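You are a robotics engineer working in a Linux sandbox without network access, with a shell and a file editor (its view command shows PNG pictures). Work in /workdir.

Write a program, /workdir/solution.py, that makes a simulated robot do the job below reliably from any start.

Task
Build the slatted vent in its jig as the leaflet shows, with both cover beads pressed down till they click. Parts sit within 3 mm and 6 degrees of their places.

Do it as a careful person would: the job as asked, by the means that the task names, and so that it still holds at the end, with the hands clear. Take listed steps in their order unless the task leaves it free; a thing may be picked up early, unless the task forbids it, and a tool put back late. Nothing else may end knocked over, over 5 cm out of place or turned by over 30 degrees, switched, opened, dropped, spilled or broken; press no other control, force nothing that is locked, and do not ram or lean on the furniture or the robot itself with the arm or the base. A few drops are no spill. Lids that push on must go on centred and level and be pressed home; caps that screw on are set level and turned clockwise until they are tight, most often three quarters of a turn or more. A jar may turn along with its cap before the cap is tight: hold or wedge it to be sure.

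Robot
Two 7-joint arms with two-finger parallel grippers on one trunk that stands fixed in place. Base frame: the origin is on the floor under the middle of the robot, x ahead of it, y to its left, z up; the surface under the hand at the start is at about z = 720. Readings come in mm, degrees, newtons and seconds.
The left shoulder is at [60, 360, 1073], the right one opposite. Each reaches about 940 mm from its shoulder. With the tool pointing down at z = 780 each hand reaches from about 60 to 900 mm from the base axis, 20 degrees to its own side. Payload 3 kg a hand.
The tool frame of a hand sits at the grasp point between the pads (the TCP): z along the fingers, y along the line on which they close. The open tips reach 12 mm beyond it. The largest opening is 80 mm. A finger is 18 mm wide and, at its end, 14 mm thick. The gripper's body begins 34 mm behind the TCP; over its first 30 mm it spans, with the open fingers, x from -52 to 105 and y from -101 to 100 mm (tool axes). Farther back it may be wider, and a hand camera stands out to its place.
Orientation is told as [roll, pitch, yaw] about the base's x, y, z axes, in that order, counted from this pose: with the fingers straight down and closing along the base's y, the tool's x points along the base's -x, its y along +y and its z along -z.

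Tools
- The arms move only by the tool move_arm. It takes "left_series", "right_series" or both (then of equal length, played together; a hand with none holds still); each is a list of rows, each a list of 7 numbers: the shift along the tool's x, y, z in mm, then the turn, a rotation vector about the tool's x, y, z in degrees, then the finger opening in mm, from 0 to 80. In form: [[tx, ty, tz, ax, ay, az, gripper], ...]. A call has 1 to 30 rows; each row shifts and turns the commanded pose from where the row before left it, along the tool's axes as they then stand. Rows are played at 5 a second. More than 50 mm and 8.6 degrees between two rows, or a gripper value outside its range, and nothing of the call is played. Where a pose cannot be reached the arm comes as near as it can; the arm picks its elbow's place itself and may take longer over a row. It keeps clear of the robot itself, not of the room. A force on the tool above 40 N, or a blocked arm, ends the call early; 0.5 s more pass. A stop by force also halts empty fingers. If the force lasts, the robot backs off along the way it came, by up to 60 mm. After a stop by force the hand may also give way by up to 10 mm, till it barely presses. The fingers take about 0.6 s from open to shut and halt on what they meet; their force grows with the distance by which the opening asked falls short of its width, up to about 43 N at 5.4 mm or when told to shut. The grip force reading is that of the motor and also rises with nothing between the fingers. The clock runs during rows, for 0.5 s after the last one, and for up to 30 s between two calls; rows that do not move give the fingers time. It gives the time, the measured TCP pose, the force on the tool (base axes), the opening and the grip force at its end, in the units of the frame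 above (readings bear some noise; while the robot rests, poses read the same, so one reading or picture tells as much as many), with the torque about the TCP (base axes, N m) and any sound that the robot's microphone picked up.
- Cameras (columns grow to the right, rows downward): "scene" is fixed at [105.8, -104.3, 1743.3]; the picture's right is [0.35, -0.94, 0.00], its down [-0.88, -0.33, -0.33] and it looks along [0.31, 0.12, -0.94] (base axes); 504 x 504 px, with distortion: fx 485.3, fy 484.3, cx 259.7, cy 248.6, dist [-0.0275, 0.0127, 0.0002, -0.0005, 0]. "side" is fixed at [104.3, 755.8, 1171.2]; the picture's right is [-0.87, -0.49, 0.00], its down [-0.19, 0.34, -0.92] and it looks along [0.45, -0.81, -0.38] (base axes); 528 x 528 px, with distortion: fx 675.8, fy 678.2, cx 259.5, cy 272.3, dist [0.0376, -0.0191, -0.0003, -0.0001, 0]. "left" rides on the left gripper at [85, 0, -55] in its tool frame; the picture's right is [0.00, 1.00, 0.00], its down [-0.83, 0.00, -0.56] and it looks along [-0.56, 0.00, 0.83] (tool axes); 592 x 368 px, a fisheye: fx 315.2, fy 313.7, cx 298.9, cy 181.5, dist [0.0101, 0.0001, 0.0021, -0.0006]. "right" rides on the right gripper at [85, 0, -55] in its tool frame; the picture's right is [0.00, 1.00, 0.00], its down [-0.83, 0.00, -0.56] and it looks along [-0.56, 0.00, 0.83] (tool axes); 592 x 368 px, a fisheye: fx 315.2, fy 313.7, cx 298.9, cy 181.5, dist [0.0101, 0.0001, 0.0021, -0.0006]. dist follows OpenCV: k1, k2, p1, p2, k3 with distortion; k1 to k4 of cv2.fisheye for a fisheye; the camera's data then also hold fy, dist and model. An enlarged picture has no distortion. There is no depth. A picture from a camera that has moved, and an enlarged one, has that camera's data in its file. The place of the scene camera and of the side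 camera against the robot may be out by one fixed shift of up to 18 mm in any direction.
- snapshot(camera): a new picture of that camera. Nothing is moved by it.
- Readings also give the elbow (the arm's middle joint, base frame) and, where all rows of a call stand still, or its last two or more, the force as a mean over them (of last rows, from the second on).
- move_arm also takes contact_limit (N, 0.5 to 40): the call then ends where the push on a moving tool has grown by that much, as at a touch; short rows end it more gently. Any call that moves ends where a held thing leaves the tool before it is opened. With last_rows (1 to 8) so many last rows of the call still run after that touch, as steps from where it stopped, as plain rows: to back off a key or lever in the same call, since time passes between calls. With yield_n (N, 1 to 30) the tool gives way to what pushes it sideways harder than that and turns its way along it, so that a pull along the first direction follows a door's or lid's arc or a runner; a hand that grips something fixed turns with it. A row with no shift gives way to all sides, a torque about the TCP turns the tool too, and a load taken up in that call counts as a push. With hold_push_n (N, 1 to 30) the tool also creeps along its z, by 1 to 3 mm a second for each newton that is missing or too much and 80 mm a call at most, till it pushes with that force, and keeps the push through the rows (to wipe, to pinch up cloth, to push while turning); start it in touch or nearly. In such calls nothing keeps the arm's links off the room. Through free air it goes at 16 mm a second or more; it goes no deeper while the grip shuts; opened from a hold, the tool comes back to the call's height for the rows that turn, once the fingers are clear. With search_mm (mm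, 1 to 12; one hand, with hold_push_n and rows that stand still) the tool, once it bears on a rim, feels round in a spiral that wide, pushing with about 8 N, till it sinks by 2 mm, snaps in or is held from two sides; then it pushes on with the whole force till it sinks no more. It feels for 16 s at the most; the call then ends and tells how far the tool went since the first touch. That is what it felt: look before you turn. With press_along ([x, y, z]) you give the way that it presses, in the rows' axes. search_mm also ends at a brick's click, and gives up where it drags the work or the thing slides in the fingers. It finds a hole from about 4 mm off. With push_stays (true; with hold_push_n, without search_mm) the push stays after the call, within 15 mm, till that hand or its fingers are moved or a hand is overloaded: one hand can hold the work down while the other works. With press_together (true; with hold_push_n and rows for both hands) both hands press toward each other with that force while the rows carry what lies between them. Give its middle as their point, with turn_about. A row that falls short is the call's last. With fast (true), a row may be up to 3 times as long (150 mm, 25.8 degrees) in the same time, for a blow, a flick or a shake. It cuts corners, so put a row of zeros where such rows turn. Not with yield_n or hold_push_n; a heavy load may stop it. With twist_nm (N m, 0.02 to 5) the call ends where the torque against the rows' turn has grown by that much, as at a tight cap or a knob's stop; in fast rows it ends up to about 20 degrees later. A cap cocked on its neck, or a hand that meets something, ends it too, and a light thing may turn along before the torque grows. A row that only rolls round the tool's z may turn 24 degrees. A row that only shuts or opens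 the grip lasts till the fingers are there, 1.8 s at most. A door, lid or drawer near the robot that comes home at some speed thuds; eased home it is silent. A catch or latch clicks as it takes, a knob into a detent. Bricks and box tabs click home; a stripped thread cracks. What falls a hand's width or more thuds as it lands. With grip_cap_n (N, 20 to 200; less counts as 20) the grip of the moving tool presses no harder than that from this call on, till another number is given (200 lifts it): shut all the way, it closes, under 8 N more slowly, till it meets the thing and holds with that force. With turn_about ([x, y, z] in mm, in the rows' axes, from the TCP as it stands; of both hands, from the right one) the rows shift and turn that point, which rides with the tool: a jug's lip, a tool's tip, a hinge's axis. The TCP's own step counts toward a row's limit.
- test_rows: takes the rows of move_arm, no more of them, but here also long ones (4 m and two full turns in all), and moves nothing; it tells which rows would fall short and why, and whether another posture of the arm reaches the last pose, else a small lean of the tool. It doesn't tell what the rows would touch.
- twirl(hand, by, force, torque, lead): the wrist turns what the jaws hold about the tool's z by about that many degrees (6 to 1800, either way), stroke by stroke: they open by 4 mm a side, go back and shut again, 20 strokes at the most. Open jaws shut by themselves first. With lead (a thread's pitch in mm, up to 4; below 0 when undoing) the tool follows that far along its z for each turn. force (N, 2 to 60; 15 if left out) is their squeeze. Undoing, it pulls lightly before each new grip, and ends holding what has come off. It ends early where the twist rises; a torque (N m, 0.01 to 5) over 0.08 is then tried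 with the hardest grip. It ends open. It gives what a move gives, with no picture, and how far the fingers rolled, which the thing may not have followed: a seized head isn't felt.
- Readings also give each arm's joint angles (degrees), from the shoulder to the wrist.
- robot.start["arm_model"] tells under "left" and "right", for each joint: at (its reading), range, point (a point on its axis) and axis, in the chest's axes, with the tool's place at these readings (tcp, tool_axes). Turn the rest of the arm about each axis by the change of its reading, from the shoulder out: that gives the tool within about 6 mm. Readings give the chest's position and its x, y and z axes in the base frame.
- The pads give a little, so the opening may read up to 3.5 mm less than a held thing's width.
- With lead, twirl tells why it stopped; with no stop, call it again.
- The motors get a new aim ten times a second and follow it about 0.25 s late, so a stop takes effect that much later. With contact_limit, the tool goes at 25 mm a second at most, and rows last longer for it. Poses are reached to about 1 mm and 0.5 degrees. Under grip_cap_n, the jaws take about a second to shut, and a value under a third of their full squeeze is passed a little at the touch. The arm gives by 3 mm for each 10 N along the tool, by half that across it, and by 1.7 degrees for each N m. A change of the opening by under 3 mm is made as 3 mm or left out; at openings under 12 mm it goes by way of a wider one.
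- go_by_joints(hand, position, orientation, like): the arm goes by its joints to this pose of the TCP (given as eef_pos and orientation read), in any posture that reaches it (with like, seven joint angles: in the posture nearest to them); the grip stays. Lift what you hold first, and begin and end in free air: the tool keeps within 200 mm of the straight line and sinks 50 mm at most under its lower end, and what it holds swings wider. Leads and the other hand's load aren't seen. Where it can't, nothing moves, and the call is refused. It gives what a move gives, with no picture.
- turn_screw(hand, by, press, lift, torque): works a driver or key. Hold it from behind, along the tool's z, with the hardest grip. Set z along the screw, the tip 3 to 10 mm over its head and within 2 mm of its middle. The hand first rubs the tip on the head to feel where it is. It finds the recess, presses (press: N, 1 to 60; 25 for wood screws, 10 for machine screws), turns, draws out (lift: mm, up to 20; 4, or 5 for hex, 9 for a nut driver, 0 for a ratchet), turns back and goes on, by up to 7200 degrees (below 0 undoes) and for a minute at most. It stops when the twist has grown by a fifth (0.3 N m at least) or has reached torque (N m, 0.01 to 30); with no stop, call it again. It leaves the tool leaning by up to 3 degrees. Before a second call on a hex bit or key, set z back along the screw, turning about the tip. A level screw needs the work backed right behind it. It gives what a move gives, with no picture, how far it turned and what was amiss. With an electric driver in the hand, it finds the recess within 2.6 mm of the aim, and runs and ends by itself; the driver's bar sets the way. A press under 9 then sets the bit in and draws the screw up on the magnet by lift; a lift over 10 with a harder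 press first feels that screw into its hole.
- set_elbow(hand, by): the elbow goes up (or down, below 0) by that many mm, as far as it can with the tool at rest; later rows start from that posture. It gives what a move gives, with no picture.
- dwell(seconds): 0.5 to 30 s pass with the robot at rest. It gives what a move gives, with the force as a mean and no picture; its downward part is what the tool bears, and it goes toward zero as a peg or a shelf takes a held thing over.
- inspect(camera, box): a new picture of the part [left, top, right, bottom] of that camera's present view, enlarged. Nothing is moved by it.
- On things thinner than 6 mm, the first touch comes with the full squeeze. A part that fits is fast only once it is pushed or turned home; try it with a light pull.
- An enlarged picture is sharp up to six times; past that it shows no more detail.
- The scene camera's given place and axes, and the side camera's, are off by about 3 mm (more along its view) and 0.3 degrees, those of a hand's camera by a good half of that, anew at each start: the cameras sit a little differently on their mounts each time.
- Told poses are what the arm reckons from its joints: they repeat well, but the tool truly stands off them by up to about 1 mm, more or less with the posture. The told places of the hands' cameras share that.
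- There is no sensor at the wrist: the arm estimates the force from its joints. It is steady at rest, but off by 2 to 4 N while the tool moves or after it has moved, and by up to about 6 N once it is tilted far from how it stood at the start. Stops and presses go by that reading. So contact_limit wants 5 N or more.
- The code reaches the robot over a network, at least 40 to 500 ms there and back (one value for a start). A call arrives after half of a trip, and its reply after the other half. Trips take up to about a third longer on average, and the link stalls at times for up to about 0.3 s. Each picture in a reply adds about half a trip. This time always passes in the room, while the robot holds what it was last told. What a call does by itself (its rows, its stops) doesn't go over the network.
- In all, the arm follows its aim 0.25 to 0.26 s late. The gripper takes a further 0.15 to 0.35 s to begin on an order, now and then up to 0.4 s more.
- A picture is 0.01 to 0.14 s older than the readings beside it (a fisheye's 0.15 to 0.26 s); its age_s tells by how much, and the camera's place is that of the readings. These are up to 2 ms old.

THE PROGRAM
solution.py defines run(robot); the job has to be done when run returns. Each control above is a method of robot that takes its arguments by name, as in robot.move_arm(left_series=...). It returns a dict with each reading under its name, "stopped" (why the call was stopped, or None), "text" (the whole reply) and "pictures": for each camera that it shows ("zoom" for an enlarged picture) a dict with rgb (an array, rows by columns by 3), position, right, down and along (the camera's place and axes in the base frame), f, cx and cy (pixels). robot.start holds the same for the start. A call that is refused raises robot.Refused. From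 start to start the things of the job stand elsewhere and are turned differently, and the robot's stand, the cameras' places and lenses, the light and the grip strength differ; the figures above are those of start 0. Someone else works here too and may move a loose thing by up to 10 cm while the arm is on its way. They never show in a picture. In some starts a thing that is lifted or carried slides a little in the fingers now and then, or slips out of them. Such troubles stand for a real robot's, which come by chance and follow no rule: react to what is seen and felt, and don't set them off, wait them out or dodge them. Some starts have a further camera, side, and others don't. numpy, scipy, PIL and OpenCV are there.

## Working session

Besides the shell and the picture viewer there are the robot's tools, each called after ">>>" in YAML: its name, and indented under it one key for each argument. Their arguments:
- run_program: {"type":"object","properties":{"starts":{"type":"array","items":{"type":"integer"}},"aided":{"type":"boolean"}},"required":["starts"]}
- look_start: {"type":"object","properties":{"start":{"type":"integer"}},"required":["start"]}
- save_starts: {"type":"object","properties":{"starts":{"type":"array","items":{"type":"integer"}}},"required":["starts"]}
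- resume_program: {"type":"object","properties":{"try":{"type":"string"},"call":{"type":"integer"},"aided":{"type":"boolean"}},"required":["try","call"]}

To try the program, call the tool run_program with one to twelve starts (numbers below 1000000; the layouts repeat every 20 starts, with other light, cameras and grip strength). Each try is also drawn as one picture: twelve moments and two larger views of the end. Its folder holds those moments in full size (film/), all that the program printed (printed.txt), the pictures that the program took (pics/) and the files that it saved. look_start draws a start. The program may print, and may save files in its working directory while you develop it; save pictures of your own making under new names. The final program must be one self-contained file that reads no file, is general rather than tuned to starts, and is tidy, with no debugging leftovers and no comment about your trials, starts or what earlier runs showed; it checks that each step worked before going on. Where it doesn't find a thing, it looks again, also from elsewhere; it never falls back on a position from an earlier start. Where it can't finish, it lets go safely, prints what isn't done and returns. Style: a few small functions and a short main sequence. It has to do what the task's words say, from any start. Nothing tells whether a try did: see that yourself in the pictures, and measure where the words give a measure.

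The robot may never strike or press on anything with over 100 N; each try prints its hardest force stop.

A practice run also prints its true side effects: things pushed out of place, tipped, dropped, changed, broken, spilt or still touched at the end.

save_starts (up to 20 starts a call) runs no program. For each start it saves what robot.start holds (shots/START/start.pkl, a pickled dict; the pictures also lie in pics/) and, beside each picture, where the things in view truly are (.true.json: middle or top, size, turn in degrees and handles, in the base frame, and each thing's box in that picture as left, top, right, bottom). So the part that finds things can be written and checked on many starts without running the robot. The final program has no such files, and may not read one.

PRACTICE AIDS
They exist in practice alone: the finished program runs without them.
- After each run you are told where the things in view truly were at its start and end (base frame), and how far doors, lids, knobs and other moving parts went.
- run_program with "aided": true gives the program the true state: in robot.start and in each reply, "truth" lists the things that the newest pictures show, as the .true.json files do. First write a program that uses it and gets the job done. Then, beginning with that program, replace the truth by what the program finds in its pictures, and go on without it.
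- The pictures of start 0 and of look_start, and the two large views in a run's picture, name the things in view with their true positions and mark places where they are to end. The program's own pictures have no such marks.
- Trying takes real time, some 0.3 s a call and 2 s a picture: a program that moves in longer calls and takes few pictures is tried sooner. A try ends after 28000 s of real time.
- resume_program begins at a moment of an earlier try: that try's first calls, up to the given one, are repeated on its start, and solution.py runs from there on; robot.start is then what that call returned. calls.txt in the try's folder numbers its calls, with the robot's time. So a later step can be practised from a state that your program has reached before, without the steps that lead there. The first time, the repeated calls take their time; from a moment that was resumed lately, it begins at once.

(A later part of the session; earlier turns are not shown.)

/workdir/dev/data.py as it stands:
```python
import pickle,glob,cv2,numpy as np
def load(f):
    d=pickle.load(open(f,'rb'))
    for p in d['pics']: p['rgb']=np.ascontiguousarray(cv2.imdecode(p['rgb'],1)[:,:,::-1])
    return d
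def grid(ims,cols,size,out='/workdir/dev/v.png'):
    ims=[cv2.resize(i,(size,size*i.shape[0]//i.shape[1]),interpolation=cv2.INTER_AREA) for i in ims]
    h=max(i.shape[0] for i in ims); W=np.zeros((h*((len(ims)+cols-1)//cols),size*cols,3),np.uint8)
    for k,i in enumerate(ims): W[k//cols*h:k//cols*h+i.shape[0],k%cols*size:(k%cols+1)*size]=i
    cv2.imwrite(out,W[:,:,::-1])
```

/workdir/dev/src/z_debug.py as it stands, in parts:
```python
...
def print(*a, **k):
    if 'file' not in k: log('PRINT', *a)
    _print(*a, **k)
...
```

```bash
cd /workdir/runs; ls; ls 012_start15 | head -80; cat 012_start15/log.txt | cut -c1-230 | head -150
```

```text
002_start4
003_start4
004_start4
005_start4
006_start4
007_start3
008_start3
009_start0
009_start1
009_start2
009_start4
009_start5
009_start6
010_start0
010_start19
010_start3
011_start0
012_start10
012_start11
012_start12
012_start14
012_start15
012_start7
012_start8
012_start9
calls.txt
film
film.png
log.txt
pics
printed.txt
solution.py
v001_calibrate.pkl
v002_survey.pkl
v003_survey.pkl
v004_survey.pkl
v005_look_closely.pkl
v006_pick.pkl
v007_insert.pkl
v008_insert.pkl
v009_insert.pkl
v010_insert.pkl
v011_insert.pkl
v012_is_seated.pkl
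v013_calibrate.pkl
v014_survey.pkl
v015_look_closely.pkl
v016_pick.pkl
v017_insert.pkl
v018_is_seated.pkl
v019_survey.pkl
v020_look_closely.pkl
v021_pick.pkl
v022_insert.pkl
v023_is_seated.pkl
v024_survey.pkl
v025_look_closely.pkl
v026_pick.pkl
v027_insert.pkl
v028_is_seated.pkl
v029_survey.pkl
v030_look_closely.pkl
v031_pick.pkl
v032_insert.pkl
v033_is_seated.pkl
v034_survey.pkl
v035_look_closely.pkl
v036_pick.pkl
v037_insert.pkl
v038_is_seated.pkl
v039_survey.pkl
v040_look_closely.pkl
v041_pick.pkl
v042_insert.pkl
v043_insert.pkl
v044_insert.pkl
v045_survey.pkl
v046_look_closely.pkl
v047_pick.pkl
v048_insert.pkl
v049_insert.pkl
v050_insert.pkl
v051_insert.pkl
v052_insert.pkl
v053_insert.pkl
v054_insert.pkl
v055_insert.pkl
v056_insert.pkl
  9.5 LOOK v001 call 7 calibrate l w 79.9 [ 389.9   49.9 1073.1    0.1   -0.1    0.2] [  9 -19  32 136  11  61  34]
  9.5    best calibrate 0.90 [ 390.75   48.58 1071.25  179.79    0.09 -179.83] 
  9.5 LOOK v002 call 8 survey l w 79.9 [ 389.9   49.9 1073.1    0.1   -0.1    0.2] [  9 -19  32 136  11  61  34]
  9.5    best find_jig 0.84 [599.02  40.04 772.89  -0.04   0.13  -0.11] 
 15.8 LOOK v003 call 12 survey l w 79.9 [557.1  40.5 912.9  -0.3  -0.1   0.2] [ 31  19   2 118  -1  43  33]
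 15.8    fit find_jig 0.82 shift [ 0.43 -0.62  0.08  0.02 -0.05 -0.02] 
 19.5 LOOK v004 call 16 survey l w 79.9 [ 704.7   79.2 1023.4   -0.2    0.1    0.2] [24 30  0 83  0 67 24]
 19.5    SIGHT far stile [160.08  -0.08  -0.01   0.     0.01  90.06] q [0.96] [0.96 0.62 0.6  0.58 0.57 0.56 0.52 0.52 0.5  0.49] | stile est-true [-0.5 -1.  -0. ] tilt 0
 27.1 LOOK v005 call 18 look_closely l w 27.2 [759.7  39.4 834.9   0.1  -0.  -90.1] [ 16  58  13  64 -13  59 -60]
 27.1    best look_closely 0.89 [-0.88  0.45  0.11  0.    0.06 -0.09] | stile est-true [-0.9 -1.9  0.1] tilt 0
 30.7    guarded pick left [ 0.21  0.02  0.27 -0.1  -0.1   0.24] False
 32.0 LOOK v006 call 23 pick l w 20.1 [759.1  38.3 764.9   0.1  -0.1 -90. ] [ 17  66  13  60 -14  55 -60]
 32.0    fit pick 0.76 shift [-0.28  0.04  0.11  0.    0.01  0.18] | stile est-true [-1.  -2.2  0.2] tilt 0
 35.8 LOOK v007 call 26 insert l w 20.1 [675.1  40.1 783.6   0.1  -0.1 -90.1] [ 17  49  12  91 -13  42 -55]
 35.8    fit sight_grip 0.75 shift [ 0.01  0.02  0.    0.    0.01 -0.03] | stile est-true [-1.  -2.4 -0.1] tilt 0
 35.8    best sight_grip 0.80 [ 0.16  0.02  0.07  0.    0.19 -0.02] | stile est-true [-1.  -2.3 -0.1] tilt 0
 35.8    fit sight_jig 0.79 shift [ 0.02 -0.6  -0.21  0.02 -0.02 -0.16] 
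 41.7    call 32 stop: stopped in row 4 (left hand): the force on the tool changed by as much heard: None [675.3, 38.7, 776.9] [-0.1, -0.5, -1.1]
 41.7    guarded insert left [ -0.23   0.78 -13.39   0.03  -0.13   0.21] True
 42.9 LOOK v008 call 34 insert l w 20.1 [674.   39.1 780.1   0.3  -0.  -90.2] [ 17  49  12  91 -14  42 -55]
 42.9    fit sight_grip 0.81 shift [0.11 0.   0.   0.   0.   0.01] | stile est-true [-1.1 -2.3  0.4] tilt 1
 42.9    best sight_grip 0.82 [ 0.14  0.    0.   -0.    0.12  0.02] | stile est-true [-1.1 -2.3  0.4] tilt 1
 46.0    call 36 stop: stopped in row 6 (left hand): the force on the tool changed by as much heard: None [674.0, 38.1, 770.8] [0.2, -0.2, -0.6]
 46.0    guarded insert left [-0.73  0.17 -7.29 -0.07  0.57  0.  ] True
 47.2 LOOK v009 call 38 insert l w 20.1 [673.4  39.4 780.3  -0.3  -0.5 -90.3] [ 17  49  12  91 -13  42 -55]
 47.2    fit sight_grip 0.47 shift [-0.43  0.04  0.01  0.   -0.01 -0.11] | stile est-true [-0.8 -2.4  0.6] tilt 2
 47.2    best sight_grip 0.80 [-0.11 -0.02  0.17  0.   -2.    0.03] | stile est-true [-0.7 -1.6  0.8] tilt 2
 51.5    call 42 stop: stopped in row 4 (left hand): the force on the tool changed by as much heard: None [676.1, 38.4, 777.0] [-0.4, -1.0, -0.7]
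 51.5    guarded insert left [ -0.72   0.9  -13.65  -0.07  -0.14  -0.04] True
 52.7 LOOK v010 call 44 insert l w 20.1 [674.   38.7 779.5   0.1  -2.  -90.3] [ 16  49  13  92 -13  40 -56]
 52.7    fit sight_grip 0.78 shift [-0.07  0.01 -0.    0.    0.   -0.02] | stile est-true [-1.1 -2.6 -0. ] tilt 0
 52.7    best sight_grip 0.78 [-0.25  0.01 -0.1   0.    0.11 -0.02] | stile est-true [-1.1 -2.8 -0.1] tilt 0
 56.4    call 47 stop: stopped in row 4 (left hand): the force on the tool changed by as much heard: None [675.3, 39.0, 776.9] [1.7, -0.9, -0.9]
 56.4    guarded insert left [ -0.99   0.79 -13.54   0.03   0.06  -0.01] True
 57.6 LOOK v011 call 49 insert l w 20.1 [673.6  40.2 780.5   0.1  -2.  -90.3] [ 16  49  13  92 -13  40 -56]
 57.6    fit sight_grip 0.77 shift [ 0.11  0.    0.    0.    0.01 -0.01] | stile est-true [-1.5 -2.  -0. ] tilt 0
 57.6    best sight_grip 0.81 [ 0.14  0.    0.02  0.    0.2  -0.01] | stile est-true [-1.5 -2.  -0. ] tilt 0
 61.8    guarded insert left [-0.26 -0.33 -1.67  0.03  0.05 -0.  ] False
 66.6 LOOK v012 call 56 is_seated l w 59.8 [674.5  39.4 827.8   0.   -0.3 -90.3] [ 16  44  14  92 -13  46 -56]
 66.6    fit sight_jig 0.71 shift [-0.07 -0.81 -0.03 -0.02 -0.02 -0.1 ] 
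 66.6    fit is_seated 0.85 shift [-0.52 -0.11  0.02  0.    0.14 -0.04] | stile est-true [-0.5 -2.3 -0. ] tilt 0
 76.4 LOOK v013 call 63 calibrate r w 79.9 [ 563.6 -220.1 1023.5    0.1    0.1    0.1] [  2  -1  14 127   0  54  15]
 76.4    best calibrate 0.90 [ 557.74 -219.82 1027.57 -179.99   -0.11 -179.8 ] 
 76.4 LOOK v014 call 64 survey r w 79.9 [ 563.6 -220.1 1023.5    0.1    0.1    0.1] [  2  -1  14 127   0  54  15]
 76.4    SIGHT rail [ 144.25 -187.78   -0.48    0.     -0.01    0.41] q [0.92] [0.92 0.91 0.66 0.64 0.61 0.55 0.51 0.5  0.45 0.44] | rail est-true [ 0.3  1.3 -0.3] tilt 0
 81.5 LOOK v015 call 66 look_closely r w 24.8 [ 744.1 -149.7  841.5   -0.1   -0.2    0.1] [  9  46  10  85 -10  50  22]
 81.5    best look_closely 0.75 [-0.03 -0.72  0.08 -0.   -0.04 -0.08] | rail est-true [ 0.3  0.6 -0.2] tilt 0
 87.8    guarded pick left [-0.45 -0.09  0.07 -0.2  -0.1  -0.11] False
 89.4 LOOK v016 call 75 pick r w 17.3 [ 743.4 -149.4  772.3    0.2   -0.1    0.4] [ 10  53   9  83 -10  44  22]
 89.4    fit pick 0.72 shift [-0.01 -0.05  0.02 -0.    0.    0.13] | rail est-true [ 0.2  0.5 -0.2] tilt 0
 93.5 LOOK v017 call 78 insert r w 17.3 [599.  -69.  816.2   0.2  -0.1  -0.1] [ 17  33  11 113 -11  34  35]
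 93.5    fit sight_grip 0.70 shift [ 0.01 -0.    0.    0.   -0.    0.02] | rail est-true [-0.2  0.9 -0.3] tilt 0
 93.5    best sight_grip 0.85 [ 0.04 -0.    0.54  0.   -0.52  0.01] | rail est-true [0.  0.9 0.3] tilt 0
 93.5    fit sight_jig 0.78 shift [ 0.3   0.97  1.16  0.01 -0.06  0.08] 
101.8    guarded insert left [ 0.19 -0.15 -1.02  0.01  0.04 -0.19] False
106.5 LOOK v018 call 88 is_seated r w 60.5 [599.4 -69.1 827.8   0.1  -0.1   0.1] [ 17  32  11 113 -10  36  35]
106.5    fit sight_jig 0.71 shift [-0.29  0.98  1.21 -0.   -0.1   0.25] 
106.5    fit is_seated 0.89 shift [ 0.13 -0.14 -0.08  0.   -0.07  0.12] | rail est-true [-0.4  0.3  0.9] tilt 0
110.5 LOOK v019 call 92 survey r w 79.9 [ 564.3 -220.8 1023.3    0.1   -0.1    0.1] [  6  -1  10 127   0  54  15]
110.5    SIGHT rail [  50.25 -342.79  -17.44   -0.     -0.04    0.36] q [0.91] [0.91 0.86 0.62 0.57 0.5  0.48 0.47 0.46 0.44 0.44] | rail est-true [ 0.9  0.5 -0.2] tilt 0
115.0 LOOK v020 call 94 look_closely r w 25.2 [ 647.9 -303.3  825.     0.1   -0.1    0.1] [ -1  29   7 118  -6  33   9]
115.0    best look_closely 0.73 [-0.48  0.25  0.05  0.   -0.02  0.02] | rail est-true [ 0.5  0.8 -0.2] tilt 0
118.2    guarded pick left [-0.46  0.43 -0.12 -0.    0.   -0.25] False
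119.8 LOOK v021 call 99 pick r w 17.3 [ 648.  -303.6  755.4    0.    -0.     0. ] [  0  38   5 116  -7  26  10]
119.8    fit pick 0.69 shift [-0.12 -0.49 -0.04  0.    0.01 -0.05] | rail est-true [ 0.3  0.3 -0.2] tilt 1
124.9 LOOK v022 call 102 insert r w 17.3 [596.8 147.5 815.7   0.   -0.    0. ] [ 36  53   9  77 -10  51  48]
124.9    fit sight_grip 0.67 shift [ 0.   -0.03 -0.    0.    0.   -0.02] | rail est-true [0.1 0.3 0.1] tilt 1
124.9    best sight_grip 0.86 [ 0.11 -0.02  0.34  0.   -0.6  -0.02] | rail est-true [0.4 0.4 0.4] tilt 1
124.9    fit sight_jig 0.73 shift [ 0.98  0.82  1.31  0.01 -0.01  0.23] 
130.0    guarded insert left [-0.19  0.51 -0.39  0.4  -0.48  0.02] False
134.7 LOOK v023 call 108 is_seated r w 60.5 [599.9 147.5 827.9  -0.2  -0.   -0.1] [37 52  9 76 -9 53 48]
134.7    fit sight_jig 0.74 shift [ 0.58  1.07  1.02 -0.02 -0.06  0.11] 
134.7    fit is_seated 0.88 shift [ 0.17  0.18 -0.09 -0.   -0.07  0.11] | rail est-true [-0.7  0.7  0.6] tilt 0
145.0 LOOK v024 call 115 survey l w 79.9 [ 575.3  274.2 1022.8    0.     0.1   -0.1] [  0  -1  10 127   0  54   9]
145.0    SIGHT slat [113.35 234.96  -1.04  -0.    -0.    89.97] q [0.89] [0.89 0.85 0.84 0.81 0.79 0.76 0.74 0.7  0.66 0.51] | slat est-true [ 0.3 -0.9  0.4] tilt 0
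151.0 LOOK v025 call 117 look_closely l w 16.3 [713.3 274.5 844.5   0.4  -0.  -90. ] [ -5  37  14 102 -12  42 -75]
151.0    best look_closely 0.89 [ 1.49 -0.71  0.    0.   -0.01  0.03] | slat est-true [-0.4 -2.4  0.4] tilt 0
154.2    guarded pick left [-0.04  0.68  0.13  0.   -0.3   0.37] False
155.7 LOOK v026 call 122 pick l w 5.1 [713.2 272.7 773.4  -0.   -0.3 -90.5] [ -4  45  12 100 -14  37 -74]
155.7    fit pick 0.72 shift [-0.11  0.59  0.05 -0.   -0.   -0.26] | slat est-true [ 0.2 -2.3 -0.5] tilt 1
161.4 LOOK v027 call 125 insert l w 5.1 [600.  -12.6 810.8  29.9  -0.3  -0.4] [ 48  50  -9  82 -17  69  49]
161.4    fit sight_grip 0.77 shift [ 0.03 -0.02  0.   -0.   -0.   -0.06] | slat est-true [ 0.  -0.2 -0.6] tilt 29
161.4    best sight_grip 0.83 [ 0.05 -0.03 -0.17 -0.   -0.31 -0.06] | slat est-true [ 0.2 -0.1 -0.8] tilt 29
161.4    fit sight_jig 0.76 shift [-0.55 -0.76  0.54 -0.05  0.03  0.09] 
165.2    guarded insert left [-0.2   0.36  0.82 -0.15  0.01 -0.04] False
170.7 LOOK v028 call 132 is_seated l w 60.2 [599.4  13.4 824.6   0.5  -0.1  -0.2] [ 32  36   1 106  -2  39  34]
170.7    fit sight_jig 0.83 shift [-0.5  -0.47  0.73  0.01 -0.02 -0.12] 
170.7    fit is_seated 0.75 shift [-0.    0.   -0.31 -0.   -0.    0.  ] | slat est-true [-1.1  0.2  1.1] tilt 40
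174.7 LOOK v029 call 136 survey l w 79.9 [ 574.8  274.4 1023.1   -0.1    0.1   -0.1] [  6  -1   3 128   0  54   9]
174.7    SIGHT slat [154.14 234.62  -1.05  -0.    -0.    90.02] q [0.85] [0.85 0.82 0.78 0.76 0.73 0.73 0.67 0.62 0.62 0.57] | slat est-true [-0.9 -1.3  0.4] tilt 0
180.2 LOOK v030 call 138 look_closely l w 15.6 [754.1 273.9 843.9   0.2   0.2 -90.1] [ -5  43  14  90 -14  48 -75]
180.2    best look_closely 0.82 [ 0.92  0.41 -0.03  0.    0.01  0.  ] | slat est-true [-0.5 -2.2  0.4] tilt 0
183.3    guarded pick left [-1.07 -0.23 -0.12  0.1  -0.1  -0.  ] False
184.7 LOOK v031 call 143 pick l w 5.1 [755.1 272.6 774.2  -0.1  -0.1 -90.1] [ -4  51  13  88 -15  43 -75]
184.7    fit pick 0.70 shift [-0.32  0.61  0.06 -0.   -0.    0.04] | slat est-true [ 0.1 -1.9 -0.6] tilt 1
190.2 LOOK v032 call 146 insert l w 5.1 [600.1 -41.9 811.9  30.3   0.   -0.2] [ 48  54  -8  74 -16  74  50]
190.2    fit sight_grip 0.80 shift [ 0.01 -0.01  0.    0.   -0.   -0.03] | slat est-true [-0.4 -0.9 -0.1] tilt 29
190.2    best sight_grip 0.84 [-0.05 -0.01  0.19  0.   -0.04 -0.04] | slat est-true [-0.4 -1.   0. ] tilt 29
190.2    fit sight_jig 0.79 shift [-0.14 -0.91  0.2  -0.03  0.04 -0.18] 
193.4    guarded insert left [-0.59  0.43  0.13  0.17  0.2  -0.07] False
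199.0 LOOK v033 call 152 is_seated l w 60.2 [599.8 -16.6 825.    0.    0.2   0. ] [ 33  38   2 102  -2  40  36]
199.0    fit sight_jig 0.79 shift [-0.21 -0.65  0.94  0.04 -0.08 -0.12] 
199.0    fit is_seated 0.75 shift [-0.    0.   -0.41 -0.    0.    0.06] | slat est-true [-0.9  0.   1.2] tilt 40
203.2 LOOK v034 call 156 survey l w 79.9 [ 575.   274.4 1023.1    0.     0.1   -0.2] [  7  -1   3 127   0  54   9]
203.2    SIGHT slat [ 28.37 234.44  -1.07  -0.01  -0.    90.04] q [0.84] [0.84 0.79 0.77 0.74 0.73 0.71 0.68 0.67 0.65 0.65] | slat est-true [-0.6 -1.2  0.4] tilt 0
209.1 LOOK v035 call 158 look_closely l w 15.6 [629.  274.1 844.1   0.2  -0.3 -89.9] [ -5  25  13 122 -10  34 -75]
209.1    best look_closely 0.90 [ 0.63  0.2  -0.01  0.   -0.    0.02] | slat est-true [-0.4 -1.8  0.4] tilt 0
212.4    guarded pick left [-0.07 -0.05 -0.11  0.1   0.1  -0.17] False
213.9 LOOK v036 call 163 pick l w 5.1 [628.4 273.1 773.9  -0.1   0.1 -89.9] [ -3  34  10 120 -13  27 -72]
213.9    fit pick 0.76 shift [ 0.19 -0.17  0.07 -0.   -0.01  0.08] | slat est-true [-0.6 -2.  -0.5] tilt 0
219.3 LOOK v037 call 166 insert l w 5.1 [599.6 -72.3 813.3  29.8  -0.2  -0. ] [ 50  59  -8  65 -14  78  50]
219.3    fit sight_grip 0.78 shift [ 0.01 -0.02  0.   -0.   -0.    0.1 ] | slat est-true [-0.2 -0.6 -0.6] tilt 30
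219.3    best sight_grip 0.83 [-0.06 -0.02  0.22 -0.   -0.01  0.11] | slat est-true [-0.2 -0.8 -0.4] tilt 30
219.3    fit sight_jig 0.78 shift [-0.98 -1.69  0.68 -0.07  0.03  0.3 ] 
222.2    guarded insert left [-1.16  0.43 -2.82  0.03  0.69 -0.05] False
228.2 LOOK v038 call 172 is_seated l w 60.2 [599.9 -46.8 825.1   0.3  -0.1  -0.1] [36 40  1 97 -2 42 38]
228.2    fit sight_jig 0.70 shift [-0.47 -0.75  0.68  0.02 -0.05 -0.14] 
228.2    fit is_seated 0.34 shift [ 0.01  0.   -2.49 -0.   -0.01 -0.33] | slat est-true [ -1.3  17.3 -20.7] tilt 43
228.2 PRINT the slat does not sit in its place
233.8 LOOK v039 call 176 survey l w 79.9 [ 553.8  273.4 1023.5   -0.    -0.1    0.2] [  8  -5   2 132   0  53  10]
233.8    SIGHT slat [ 70.58 234.96  -1.06  -0.     0.    90.01] q [0.85] [0.85 0.8  0.76 0.74 0.73 0.72 0.67 0.67 0.53 0.52] | slat est-true [-0.4 -0.8  0.4] tilt 0
239.3 LOOK v040 call 178 look_closely l w 15.6 [669.7 273.3 842.8  -0.1  -0.2 -90.3] [ -5  31  13 112 -11  38 -75]
239.3    best look_closely 0.91 [ 1.48 -0.19 -0.01 -0.    0.   -0.06] | slat est-true [-0.6 -2.3  0.4] tilt 0
242.4    guarded pick left [ 0.76 -0.37 -0.1  -0.1   0.1   0.02] False
244.0 LOOK v041 call 183 pick l w 5.1 [670.2 273.6 774.1  -0.3  -0.2 -90.2] [ -3  39  11 110 -13  32 -74]
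244.0    fit pick 0.72 shift [-0.26 -0.26  0.08  0.   -0.01  0.03] | slat est-true [-0.9 -2.  -0.5] tilt 0
249.3 LOOK v042 call 186 insert l w 4.8 [599.  -70.8 812.9  30.2  -0.4  -0.5] [ 50  58  -9  66 -14  78  49]
249.3    fit sight_grip 0.46 shift [ 0.04  0.05 -0.    0.   -0.   -0.09] | slat est-true [-0.2 -3.9  3. ] tilt 35
249.3    best sight_grip 0.70 [-4.53  0.04 -1.99 -0.    0.44  0.  ] | slat est-true [-4.9 -2.8  1.2] tilt 35
249.3    fit sight_jig 0.76 shift [-0.14 -0.91  0.3  -0.01 -0.01 -0.04] 
253.0    call 189 stop: stopped in row 5 (left hand): the force on the tool changed by as much heard: None [603.4, -69.3, 807.3] [-1.0, 1.1, 2.2]
253.0    guarded insert left [ -0.63  -0.16 -10.16   0.29  -0.18   0.2 ] True
254.2 LOOK v043 call 191 insert l w 4.8 [602.1 -73.1 812.   29.6  -0.7  -0.6] [ 50  59  -9  65 -14  77  49]
254.2    fit sight_grip 0.44 shift [-0.25  0.13 -0.    0.    0.    0.03] | slat est-true [-4.9 -5.2  2.3] tilt 40
254.2    best sight_grip 0.68 [-0.81  0.08 -1.85  0.    0.28  0.02] | slat est-true [-5.6 -4.3  0.6] tilt 40
257.0    call 193 stop: stopped in row 5 (left hand): the force on the tool changed by as much heard: None [604.1, -68.6, 808.4] [0.0, -1.4, -1.4]
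257.0    guarded insert left [-0.58  0.39 -8.89  0.19  0.24 -0.09] True
258.2 LOOK v044 call 195 insert l w 4.4 [603.6 -73.1 814.2  29.8  -1.   -0.5] [ 50  59  -9  65 -15  78  49]
258.2    fit sight_grip 0.45 shift [-0.26 -0.13 -0.    0.    0.    0.32] | slat est-true [-7.3 -5.4  0.8] tilt 41
258.2    best sight_grip 0.73 [-4.54 -0.08 -0.66  0.01 -5.75 -0.09] | slat est-true [-9.8 -5.1  0.3] tilt 41
261.1    call 197 stop: stopped in row 6 (left hand): the held thing left the tool; the comman heard: None [609.0, -65.8, 800.0] [0.1, -0.9, -0.2]
261.1 PRINT left arm stopped: stopped in row 6 (left hand): the held thing left the tool; the commanded pose is now the measured one
269.4 LOOK v045 call 203 survey l w 79.9 [ 595.6  272.7 1022.8    0.     0.1   -0.2] [  8   2   1 123   0  55   9]
269.4    SIGHT slat [-13.12 234.7   -1.09  -0.01  -0.    89.97] q [0.79] [0.79 0.71 0.7  0.65 0.63 0.54 0.53 0.49 0.48 0.44] | slat est-true [-0.1 -0.8  0.4] tilt 0
274.8 LOOK v046 call 205 look_closely l w 16.0 [586.8 274.2 844.7   0.2   0.1 -90. ] [  1  20   8 131  -6  30 -77]
274.8    best look_closely 0.91 [ 0.96 -0.29 -0.01  0.    0.    0.02] | slat est-true [-0.4 -1.8  0.4] tilt 0
277.9    guarded pick left [-0.29  0.32 -0.33 -0.2   0.1  -0.24] False
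279.5 LOOK v047 call 210 pick l w 5.1 [586.9 273.  774.2   0.2   0.1 -89.9] [  2  30   6 129  -8  22 -74]
279.5    fit pick 0.80 shift [ 0.2   0.35  0.05 -0.   -0.    0.25] | slat est-true [-0.1 -2.  -0.6] tilt 1
285.1 LOOK v048 call 213 insert l w 5.4 [598.3 -72.3 817.5  30.7  -0.5   0.3] [ 52  59 -12  65 -12  79  49]
```

View /workdir/start0/pics/000_scene.png

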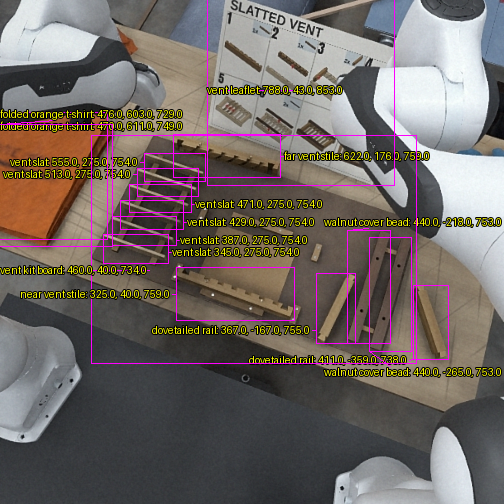

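```bash
cd /workdir/dev; python - <<'E'
from data import *
ims=[load(f'/workdir/runs/012_start15/{n}.pkl')['pics'][0]['rgb'] for n in ('v037_insert','v038_is_seated','v033_is_seated','v007_insert')]
print(ims[0].shape)
grid(ims,2,700)
E
sed -n 1,400p /workdir/runs/010_start19/log.txt | grep -n -B3 -A3 "PRINT" | cut -c1-200 | head -90
```

```text
(592, 592, 3)
108-109.1    best look_closely 0.76 [ 0.76  0.82  0.08  0.   -0.06  0.05] | rail est-true [0.9 0.2 0.7] tilt 0
109-115.0    call 65 stop: stopped in row 2 (left hand): the force on the tool changed by as much heard: None [693.9, -50.3, 785.3] [-0.3, -0.2, -0.2]
110-115.0    guarded pick left [  0.02  -0.52 -11.86  -0.    -0.    -0.07] True
111:115.0 PRINT the fingers do not get down beside the rail
112-124.5 LOOK v017 call 68 survey r w 79.9 creep 0.5 [ 618.92  -48.79 1022.72    0.01   -0.02    0.  ]
113-124.5    fit sightings 0.97 shift [ 0.5  -0.11  0.02  0.   -0.01 -0.13] | rail est-true [0.4 0.1 0.6] tilt 0
114-124.5    fit sightings 0.56 shift [-0.34  0.03  0.08 -0.02 -0.01 -0.04] | bead est-true [  9.6 -21.8   2.7] tilt 0
--
295-317.5 LOOK v046 call 187 is_seated l w 60.1 creep 0.5 [551.07 173.97 825.7    0.32  -0.07  -0.22]
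296-317.5    fit sight_jig 0.72 shift [-0.94  0.05  1.09  0.05 -0.11  0.04] 
297-317.5    fit is_seated 0.33 shift [ 0.01  0.81 -2.87 -0.   -0.4  -0.51] | slat est-true [  2.2  13.8 -13.1] tilt 46
298:317.5 PRINT the slat does not sit in its place
299-321.4 LOOK v047 call 189 survey l w 79.9 creep 0.4 [ 460.35  373.98 1022.32   -0.09   -0.15   -0.22]
300-321.4    fit sightings 0.78 shift [ 0.19  0.38 -0.09 -0.01 -0.    0.13] | slat est-true [1.  0.1 1.3] tilt 0
301-321.4    fit sightings 0.79 shift [-0.45  0.69  0.   -0.   -0.01 -1.7 ] | rail est-true [-4.1 11.6  0.4] tilt 0
--
333-355.8 LOOK v052 call 213 is_seated l w 60.1 creep 0.5 [551.54 173.77 826.83  -0.08   0.18  -0.03]
334-355.8    fit sight_jig 0.68 shift [-0.88 -0.18  0.14  0.06 -0.09  0.01] 
335-355.8    fit is_seated 0.34 shift [-0.02  1.05 -4.23 -0.    0.57  0.55] | slat est-true [  1.  -25.4  -0.9] tilt 40
336:355.8 PRINT the slat does not sit in its place
337-359.6 LOOK v053 call 215 survey l w 79.9 creep 0.4 [ 418.76  372.82 1023.17   -0.09    0.15    0.01]
338-359.6    fit sightings 0.79 shift [ 0.08 -0.21  0.01  0.   -0.01  0.24] | rail est-true [-3.7 11.1  0.4] tilt 0
339-359.6    fit sightings 0.63 shift [-1.52 -1.11  0.   -0.    0.    1.15] | rail est-true [7.8 8.3 0.4] tilt 0
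--
374-372.6    guarded pick left [-0.1   0.36 -3.25  0.3  -0.2   0.23] False
375-374.3 LOOK v056 call 225 pick l w 0.0 creep 0.6 [644.48 338.95 761.52  -0.51  -0.29   0.36]
376-374.3    fit pick 0.32 shift [-1.69 -0.12  0.    0.   -0.   -0.13] | rail est-true [ 92.8  92.2 -16.7] tilt 0
377:374.3 PRINT the slat is not in the fingers
378-381.2 LOOK v057 call 229 survey l w 79.6 creep 0.2 [ 570.91  341.69 1023.49    0.12    0.21   -0.08]
379-381.2    fit sightings 0.62 shift [-1.19  0.87  0.    0.   -0.   -2.12] | rail est-true [-4.7 11.2  0.4] tilt 0
380-381.2    fit sightings 0.63 shift [-0.08 -1.4  -0.01 -0.   -0.01  0.35] | rail est-true [6.7 9.7 0.3] tilt 0
--
394-381.2    fit sightings 0.33 shift [ 2.71  1.35 -0.01 -0.    0.01 -0.47] | rail est-true [149.2  75.7 -16.7] tilt 0
395-381.2    SIGHT slat [290.65  96.59  -0.99   0.     0.    70.21] q [] [] | leaflet est-true [-72.4  65.  -97.6] tilt 0
396-387.3    call 230 stop: stopped in row 15 (left hand): the force on the tool passed its limit  heard: None [812.6, 248.4, 863.8] [-0.5, -0.4, -1.0]
397:387.3 PRINT left arm stopped: stopped in row 15 (left hand): the force on the tool passed its limit at 40 N (the readings are from after the stop); the commanded pose is now the measured one
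398:387.3 PRINT Not done: a slat could not be fitted
```

View /workdir/dev/v.png

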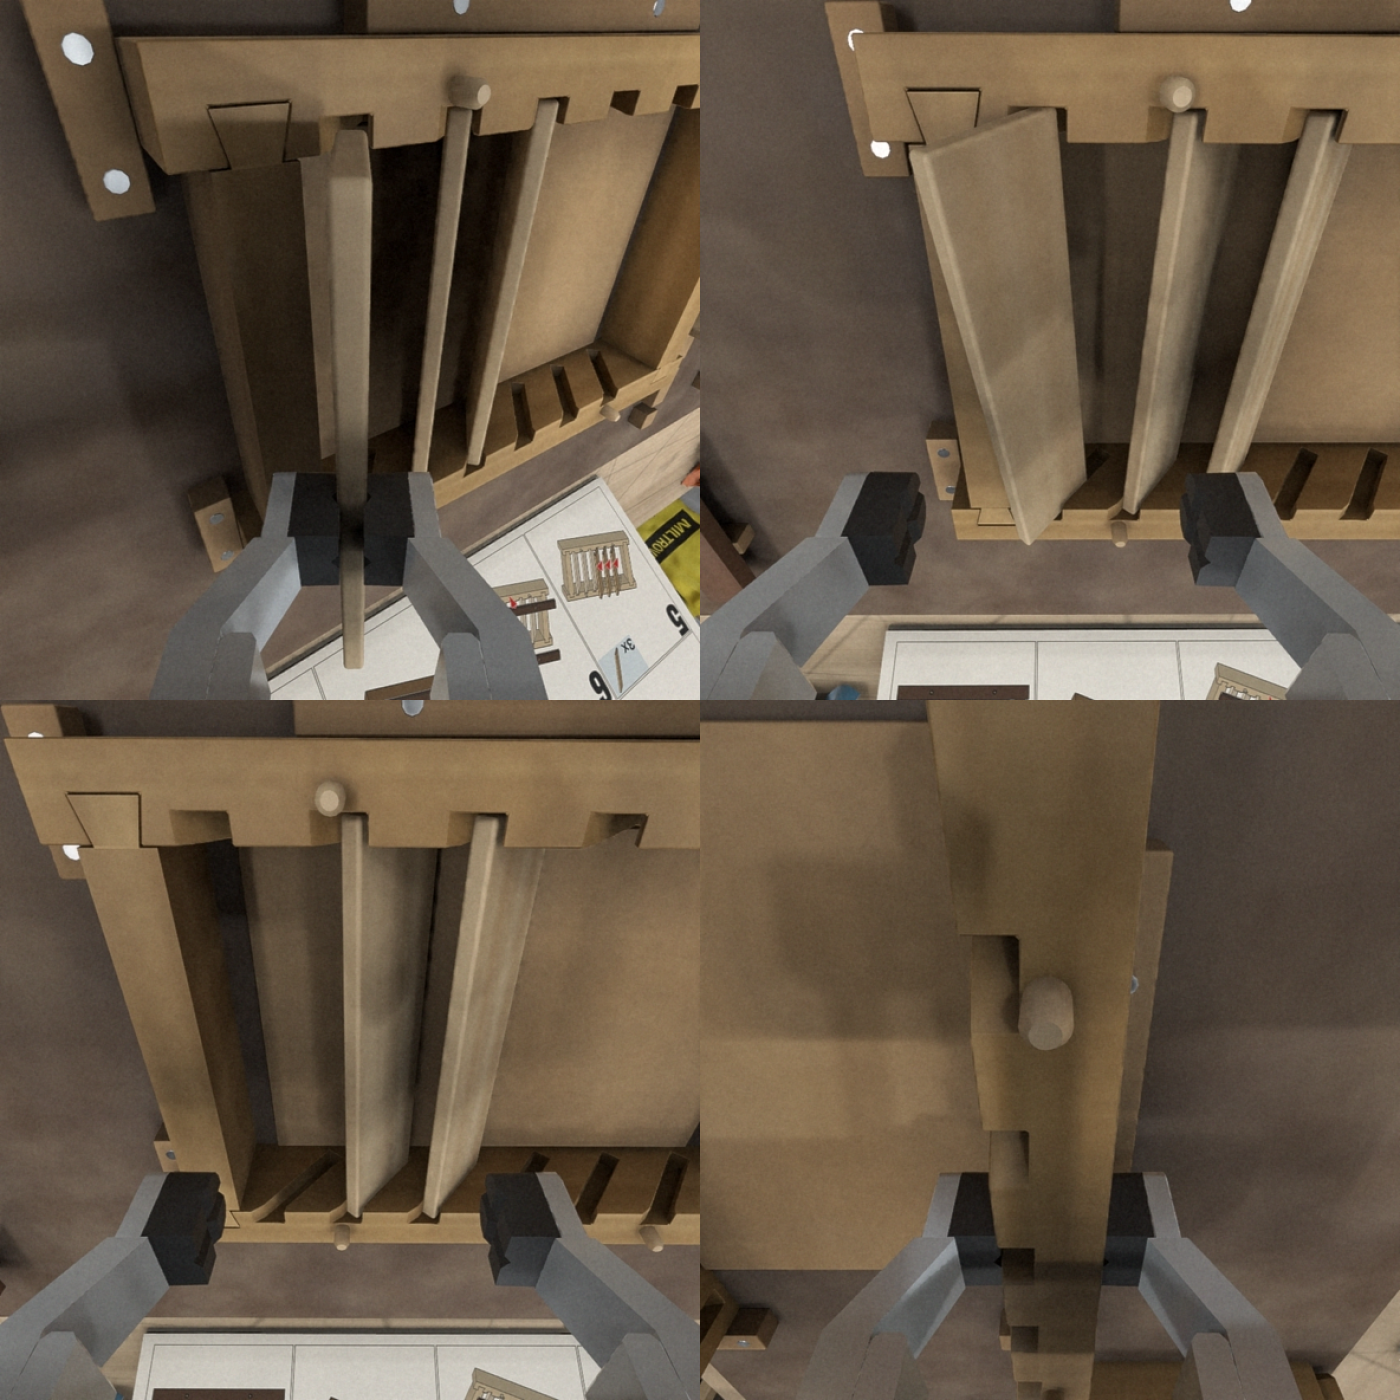

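```bash
cd /workdir/runs; for d in 012_start* 010_start*; do echo == $d; awk '/SIGHT/{p=$3" "$4} /guarded insert/{printf "%s:%s ", substr(p,1,4), ($NF=="True"?"X":"ok")} /guarded press/{printf "press(%s) ", $NF} /heard: snap/{printf "SNAP "} END{print ""}' $d/log.txt; done; grep -h -A12 "guarded insert" 012_start9/log.txt | tail -32 | cut -c1-200; sed -n 1,3p 012_start9/printed.txt; tail -5 012_start9/calls.txt | cut -c1-300
```

```text
== 012_start10
far :X far :X far :X far :X far :X far :X far :X far :X far :X far :X far :X far :X far :X far :X far :X far :X far :X far :X far :X far :X far :X far :X far :X far :X far :X far :X far :X rail:ok rail:X rail:ok slat:ok slat:ok slat:ok slat:ok slat:ok slat:ok cove:ok SNAP press(True) press(True) cove:X SNAP press(True) press(True) 
== 012_start11
far :ok rail:ok rail:X slat:ok slat:ok slat:ok slat:ok slat:ok slat:ok cove:ok SNAP press(True) press(True) cove:ok SNAP press(True) press(True) 
== 012_start12

== 012_start14
far :X far :X far :X far :X far :X far :X far :X far :X far :X rail:X rail:ok slat:ok slat:ok slat:ok slat:ok slat:ok slat:ok cove:X SNAP press(True) press(True) cove:X SNAP press(True) press(True) 
== 012_start15
far :X far :X far :X far :X far :ok rail:ok rail:ok slat:ok slat:ok slat:ok slat:X slat:X slat:X slat:X slat:X slat:X slat:X slat:X slat:X slat:X slat:X 
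== 012_start7
far :X far :X far :X far :X far :X far :X far :X far :X far :ok rail:X rail:ok slat:ok slat:ok slat:ok slat:ok slat:X slat:ok cove:ok SNAP press(False) press(True) 
== 012_start8
far :X far :X far :X far :X far :X far :X far :X far :X far :X far :ok rail:ok rail:ok slat:X slat:ok slat:ok slat:ok slat:ok slat:ok slat:ok cove:ok SNAP press(False) press(True) cove:ok SNAP press(True) press(True) 
== 012_start9
far :ok rail:ok rail:ok slat:ok slat:ok slat:ok slat:ok slat:ok slat:ok cove:X SNAP press(True) press(True) cove:X SNAP press(True) press(True) 
== 010_start0
far :X far :X far :X far :X far :ok rail:ok rail:ok slat:ok slat:ok slat:ok slat:X slat:X slat:X slat:X slat:X slat:X slat:X slat:X slat:X 
== 010_start19
far :ok rail:ok rail:ok slat:ok slat:ok slat:ok slat:ok slat:ok slat:X slat:X 
== 010_start3

365.1 LOOK v052 call 237 pick r w 21.2 [ 539.5 -214.8  762.6   -0.1   -0.    -0.5] [  6  29   9 134 -14  18  28]
365.1    fit pick 0.74 shift [ 0.23  0.61  0.13  0.   -0.01 -0.13] | bead est-true [ 0.5 -0.8 -0. ] tilt 0
371.1 LOOK v053 call 240 insert r w 21.2 [539.6  88.5 803.6  -0.5  -0.2  89.7] [ 17  45  28 101 -30  42 -28]
371.1    fit sight_grip 0.76 shift [ 0.07 -0.04  0.    0.   -0.01 -0.08] | bead est-true [ 0.7  0.6 -0. ] tilt 1
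--
376.9    guarded insert left [ 0.22 -0.34 -1.34 -0.14 -0.3  -0.13] True
395.5    call 251 stop: stopped in row 18 (left hand): the force on the tool changed by as muc heard: snap [576.2, 29.9, 794.5] [-0.1, 2.7, -0.7]
395.5    guarded press left [  0.28   0.92 -14.03  -0.     0.    -0.04] True
403.5    call 254 stop: stopped in row 19 (left hand): the force on the tool changed by as muc heard: None [576.1, 150.0, 794.3] [-0.7, 1.9, 0.6]
403.5    guarded press left [  0.37   0.52 -13.83  -0.     0.    -0.04] True
408.9    REACH right hand row 16 (row 16: the arm would meet the other arm; short by 10.0 mm and 1.0 degrees)
408.9 LOOK v054 call 257 is_seated r w 60.0 [563.2  45.2 850.6  -0.2   0.1  82.9] [ 19  36  22 105 -19  43 -32]
408.9    fit sight_jig 0.73 shift [-0.61 -0.27  0.29 -0.01 -0.   -0.1 ] 
408.9    fit is_seated 0.71 shift [ 0.13 -0.79 -0.72  0.   -0.11  0.03] | bead est-true [ 0.6  0.4 -0.5] tilt 0
420.4 LOOK v055 call 264 survey r w 80.0 [ 464.9 -190.6 1023.2    0.     0.1    0. ] [  4 -16  18 143   6  53  18]
420.4    SIGHT cover bead [  40.67 -258.39  -15.09   -0.      0.04   -0.01] q [0.84] [0.84 0.58 0.55 0.5  0.44 0.44 0.43 0.4  0.39 0.36] | bead est-true [ 0.5 -0.7  0.9] tilt 0
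427.1 LOOK v056 call 266 look_closely r w 28.4 [ 540.  -167.8  832.8    0.    -0.     0. ] [  5  20  15 134 -11  28  30]
427.1    best look_closely 0.83 [-0.31  0.14 -0.04  0.   -0.06 -0.02] | bead est-true [ 0.2 -0.5  0.8] tilt 0
--
444.1    guarded insert left [-0.2   0.21 -1.99 -0.08 -0.21 -0.11] True
461.8    call 285 stop: stopped in row 18 (left hand): the force on the tool changed by as muc heard: snap [425.2, 29.9, 794.2] [0.5, 3.0, 1.7]
461.8    guarded press left [ -0.09  -0.08 -13.73   0.1   -0.2    0.06] True
469.6    call 288 stop: stopped in row 18 (left hand): the force on the tool changed by as muc heard: None [426.3, 149.7, 794.4] [0.0, 1.6, 1.5]
469.6    guarded press left [ -0.29   0.72 -13.93   0.1    0.1    0.26] True
475.0    REACH right hand row 17 (row 17: the arm would meet the other arm; short by 33.0 mm and 5.0 degrees)
475.0 LOOK v059 call 291 is_seated r w 59.7 [427.4  54.7 846.2  -0.1  -1.3  85.4] [ 22  24  26 127 -18  32 -25]
475.0    fit sight_jig 0.00 shift [0. 0. 0. 0. 0. 0.] 
475.0 PRINT the jig is not where it was
476.5    REACH left hand  row 2 (row 2: the arm would meet the other arm; short by 35.0 mm and 0.0 degrees)
484.0 LOOK v060 call 298 survey r w 79.5 [ 465.6 -168.9 1022.7    0.2   -0.1    0.2] [  8 -14  17 141   6  52  21]
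490.6 LOOK v061 call 302 survey r w 79.5 [ 375.2 -119.7 1023.1    0.     0.     0.2] [ 12 -25  25 150  13  54  27]
490.6    SIGHT cover bead [-98.69 -22.76 -14.97  -0.    -0.01  89.38] q [0.64] [0.64 0.44 0.42 0.42 0.4  0.37 0.36 0.36 0.35 0.34] | stile est-true [-23.3 -22.7  -5. ] tilt 0
the jig is not where it was
no cover bead is to be seen
no cover bead is to be seen
333 549.2 s move_arm
334 549.5 s inspect
335 553.1 s move_arm
336 555.4 s go_by_joints
337 556.6 s move_arm
```

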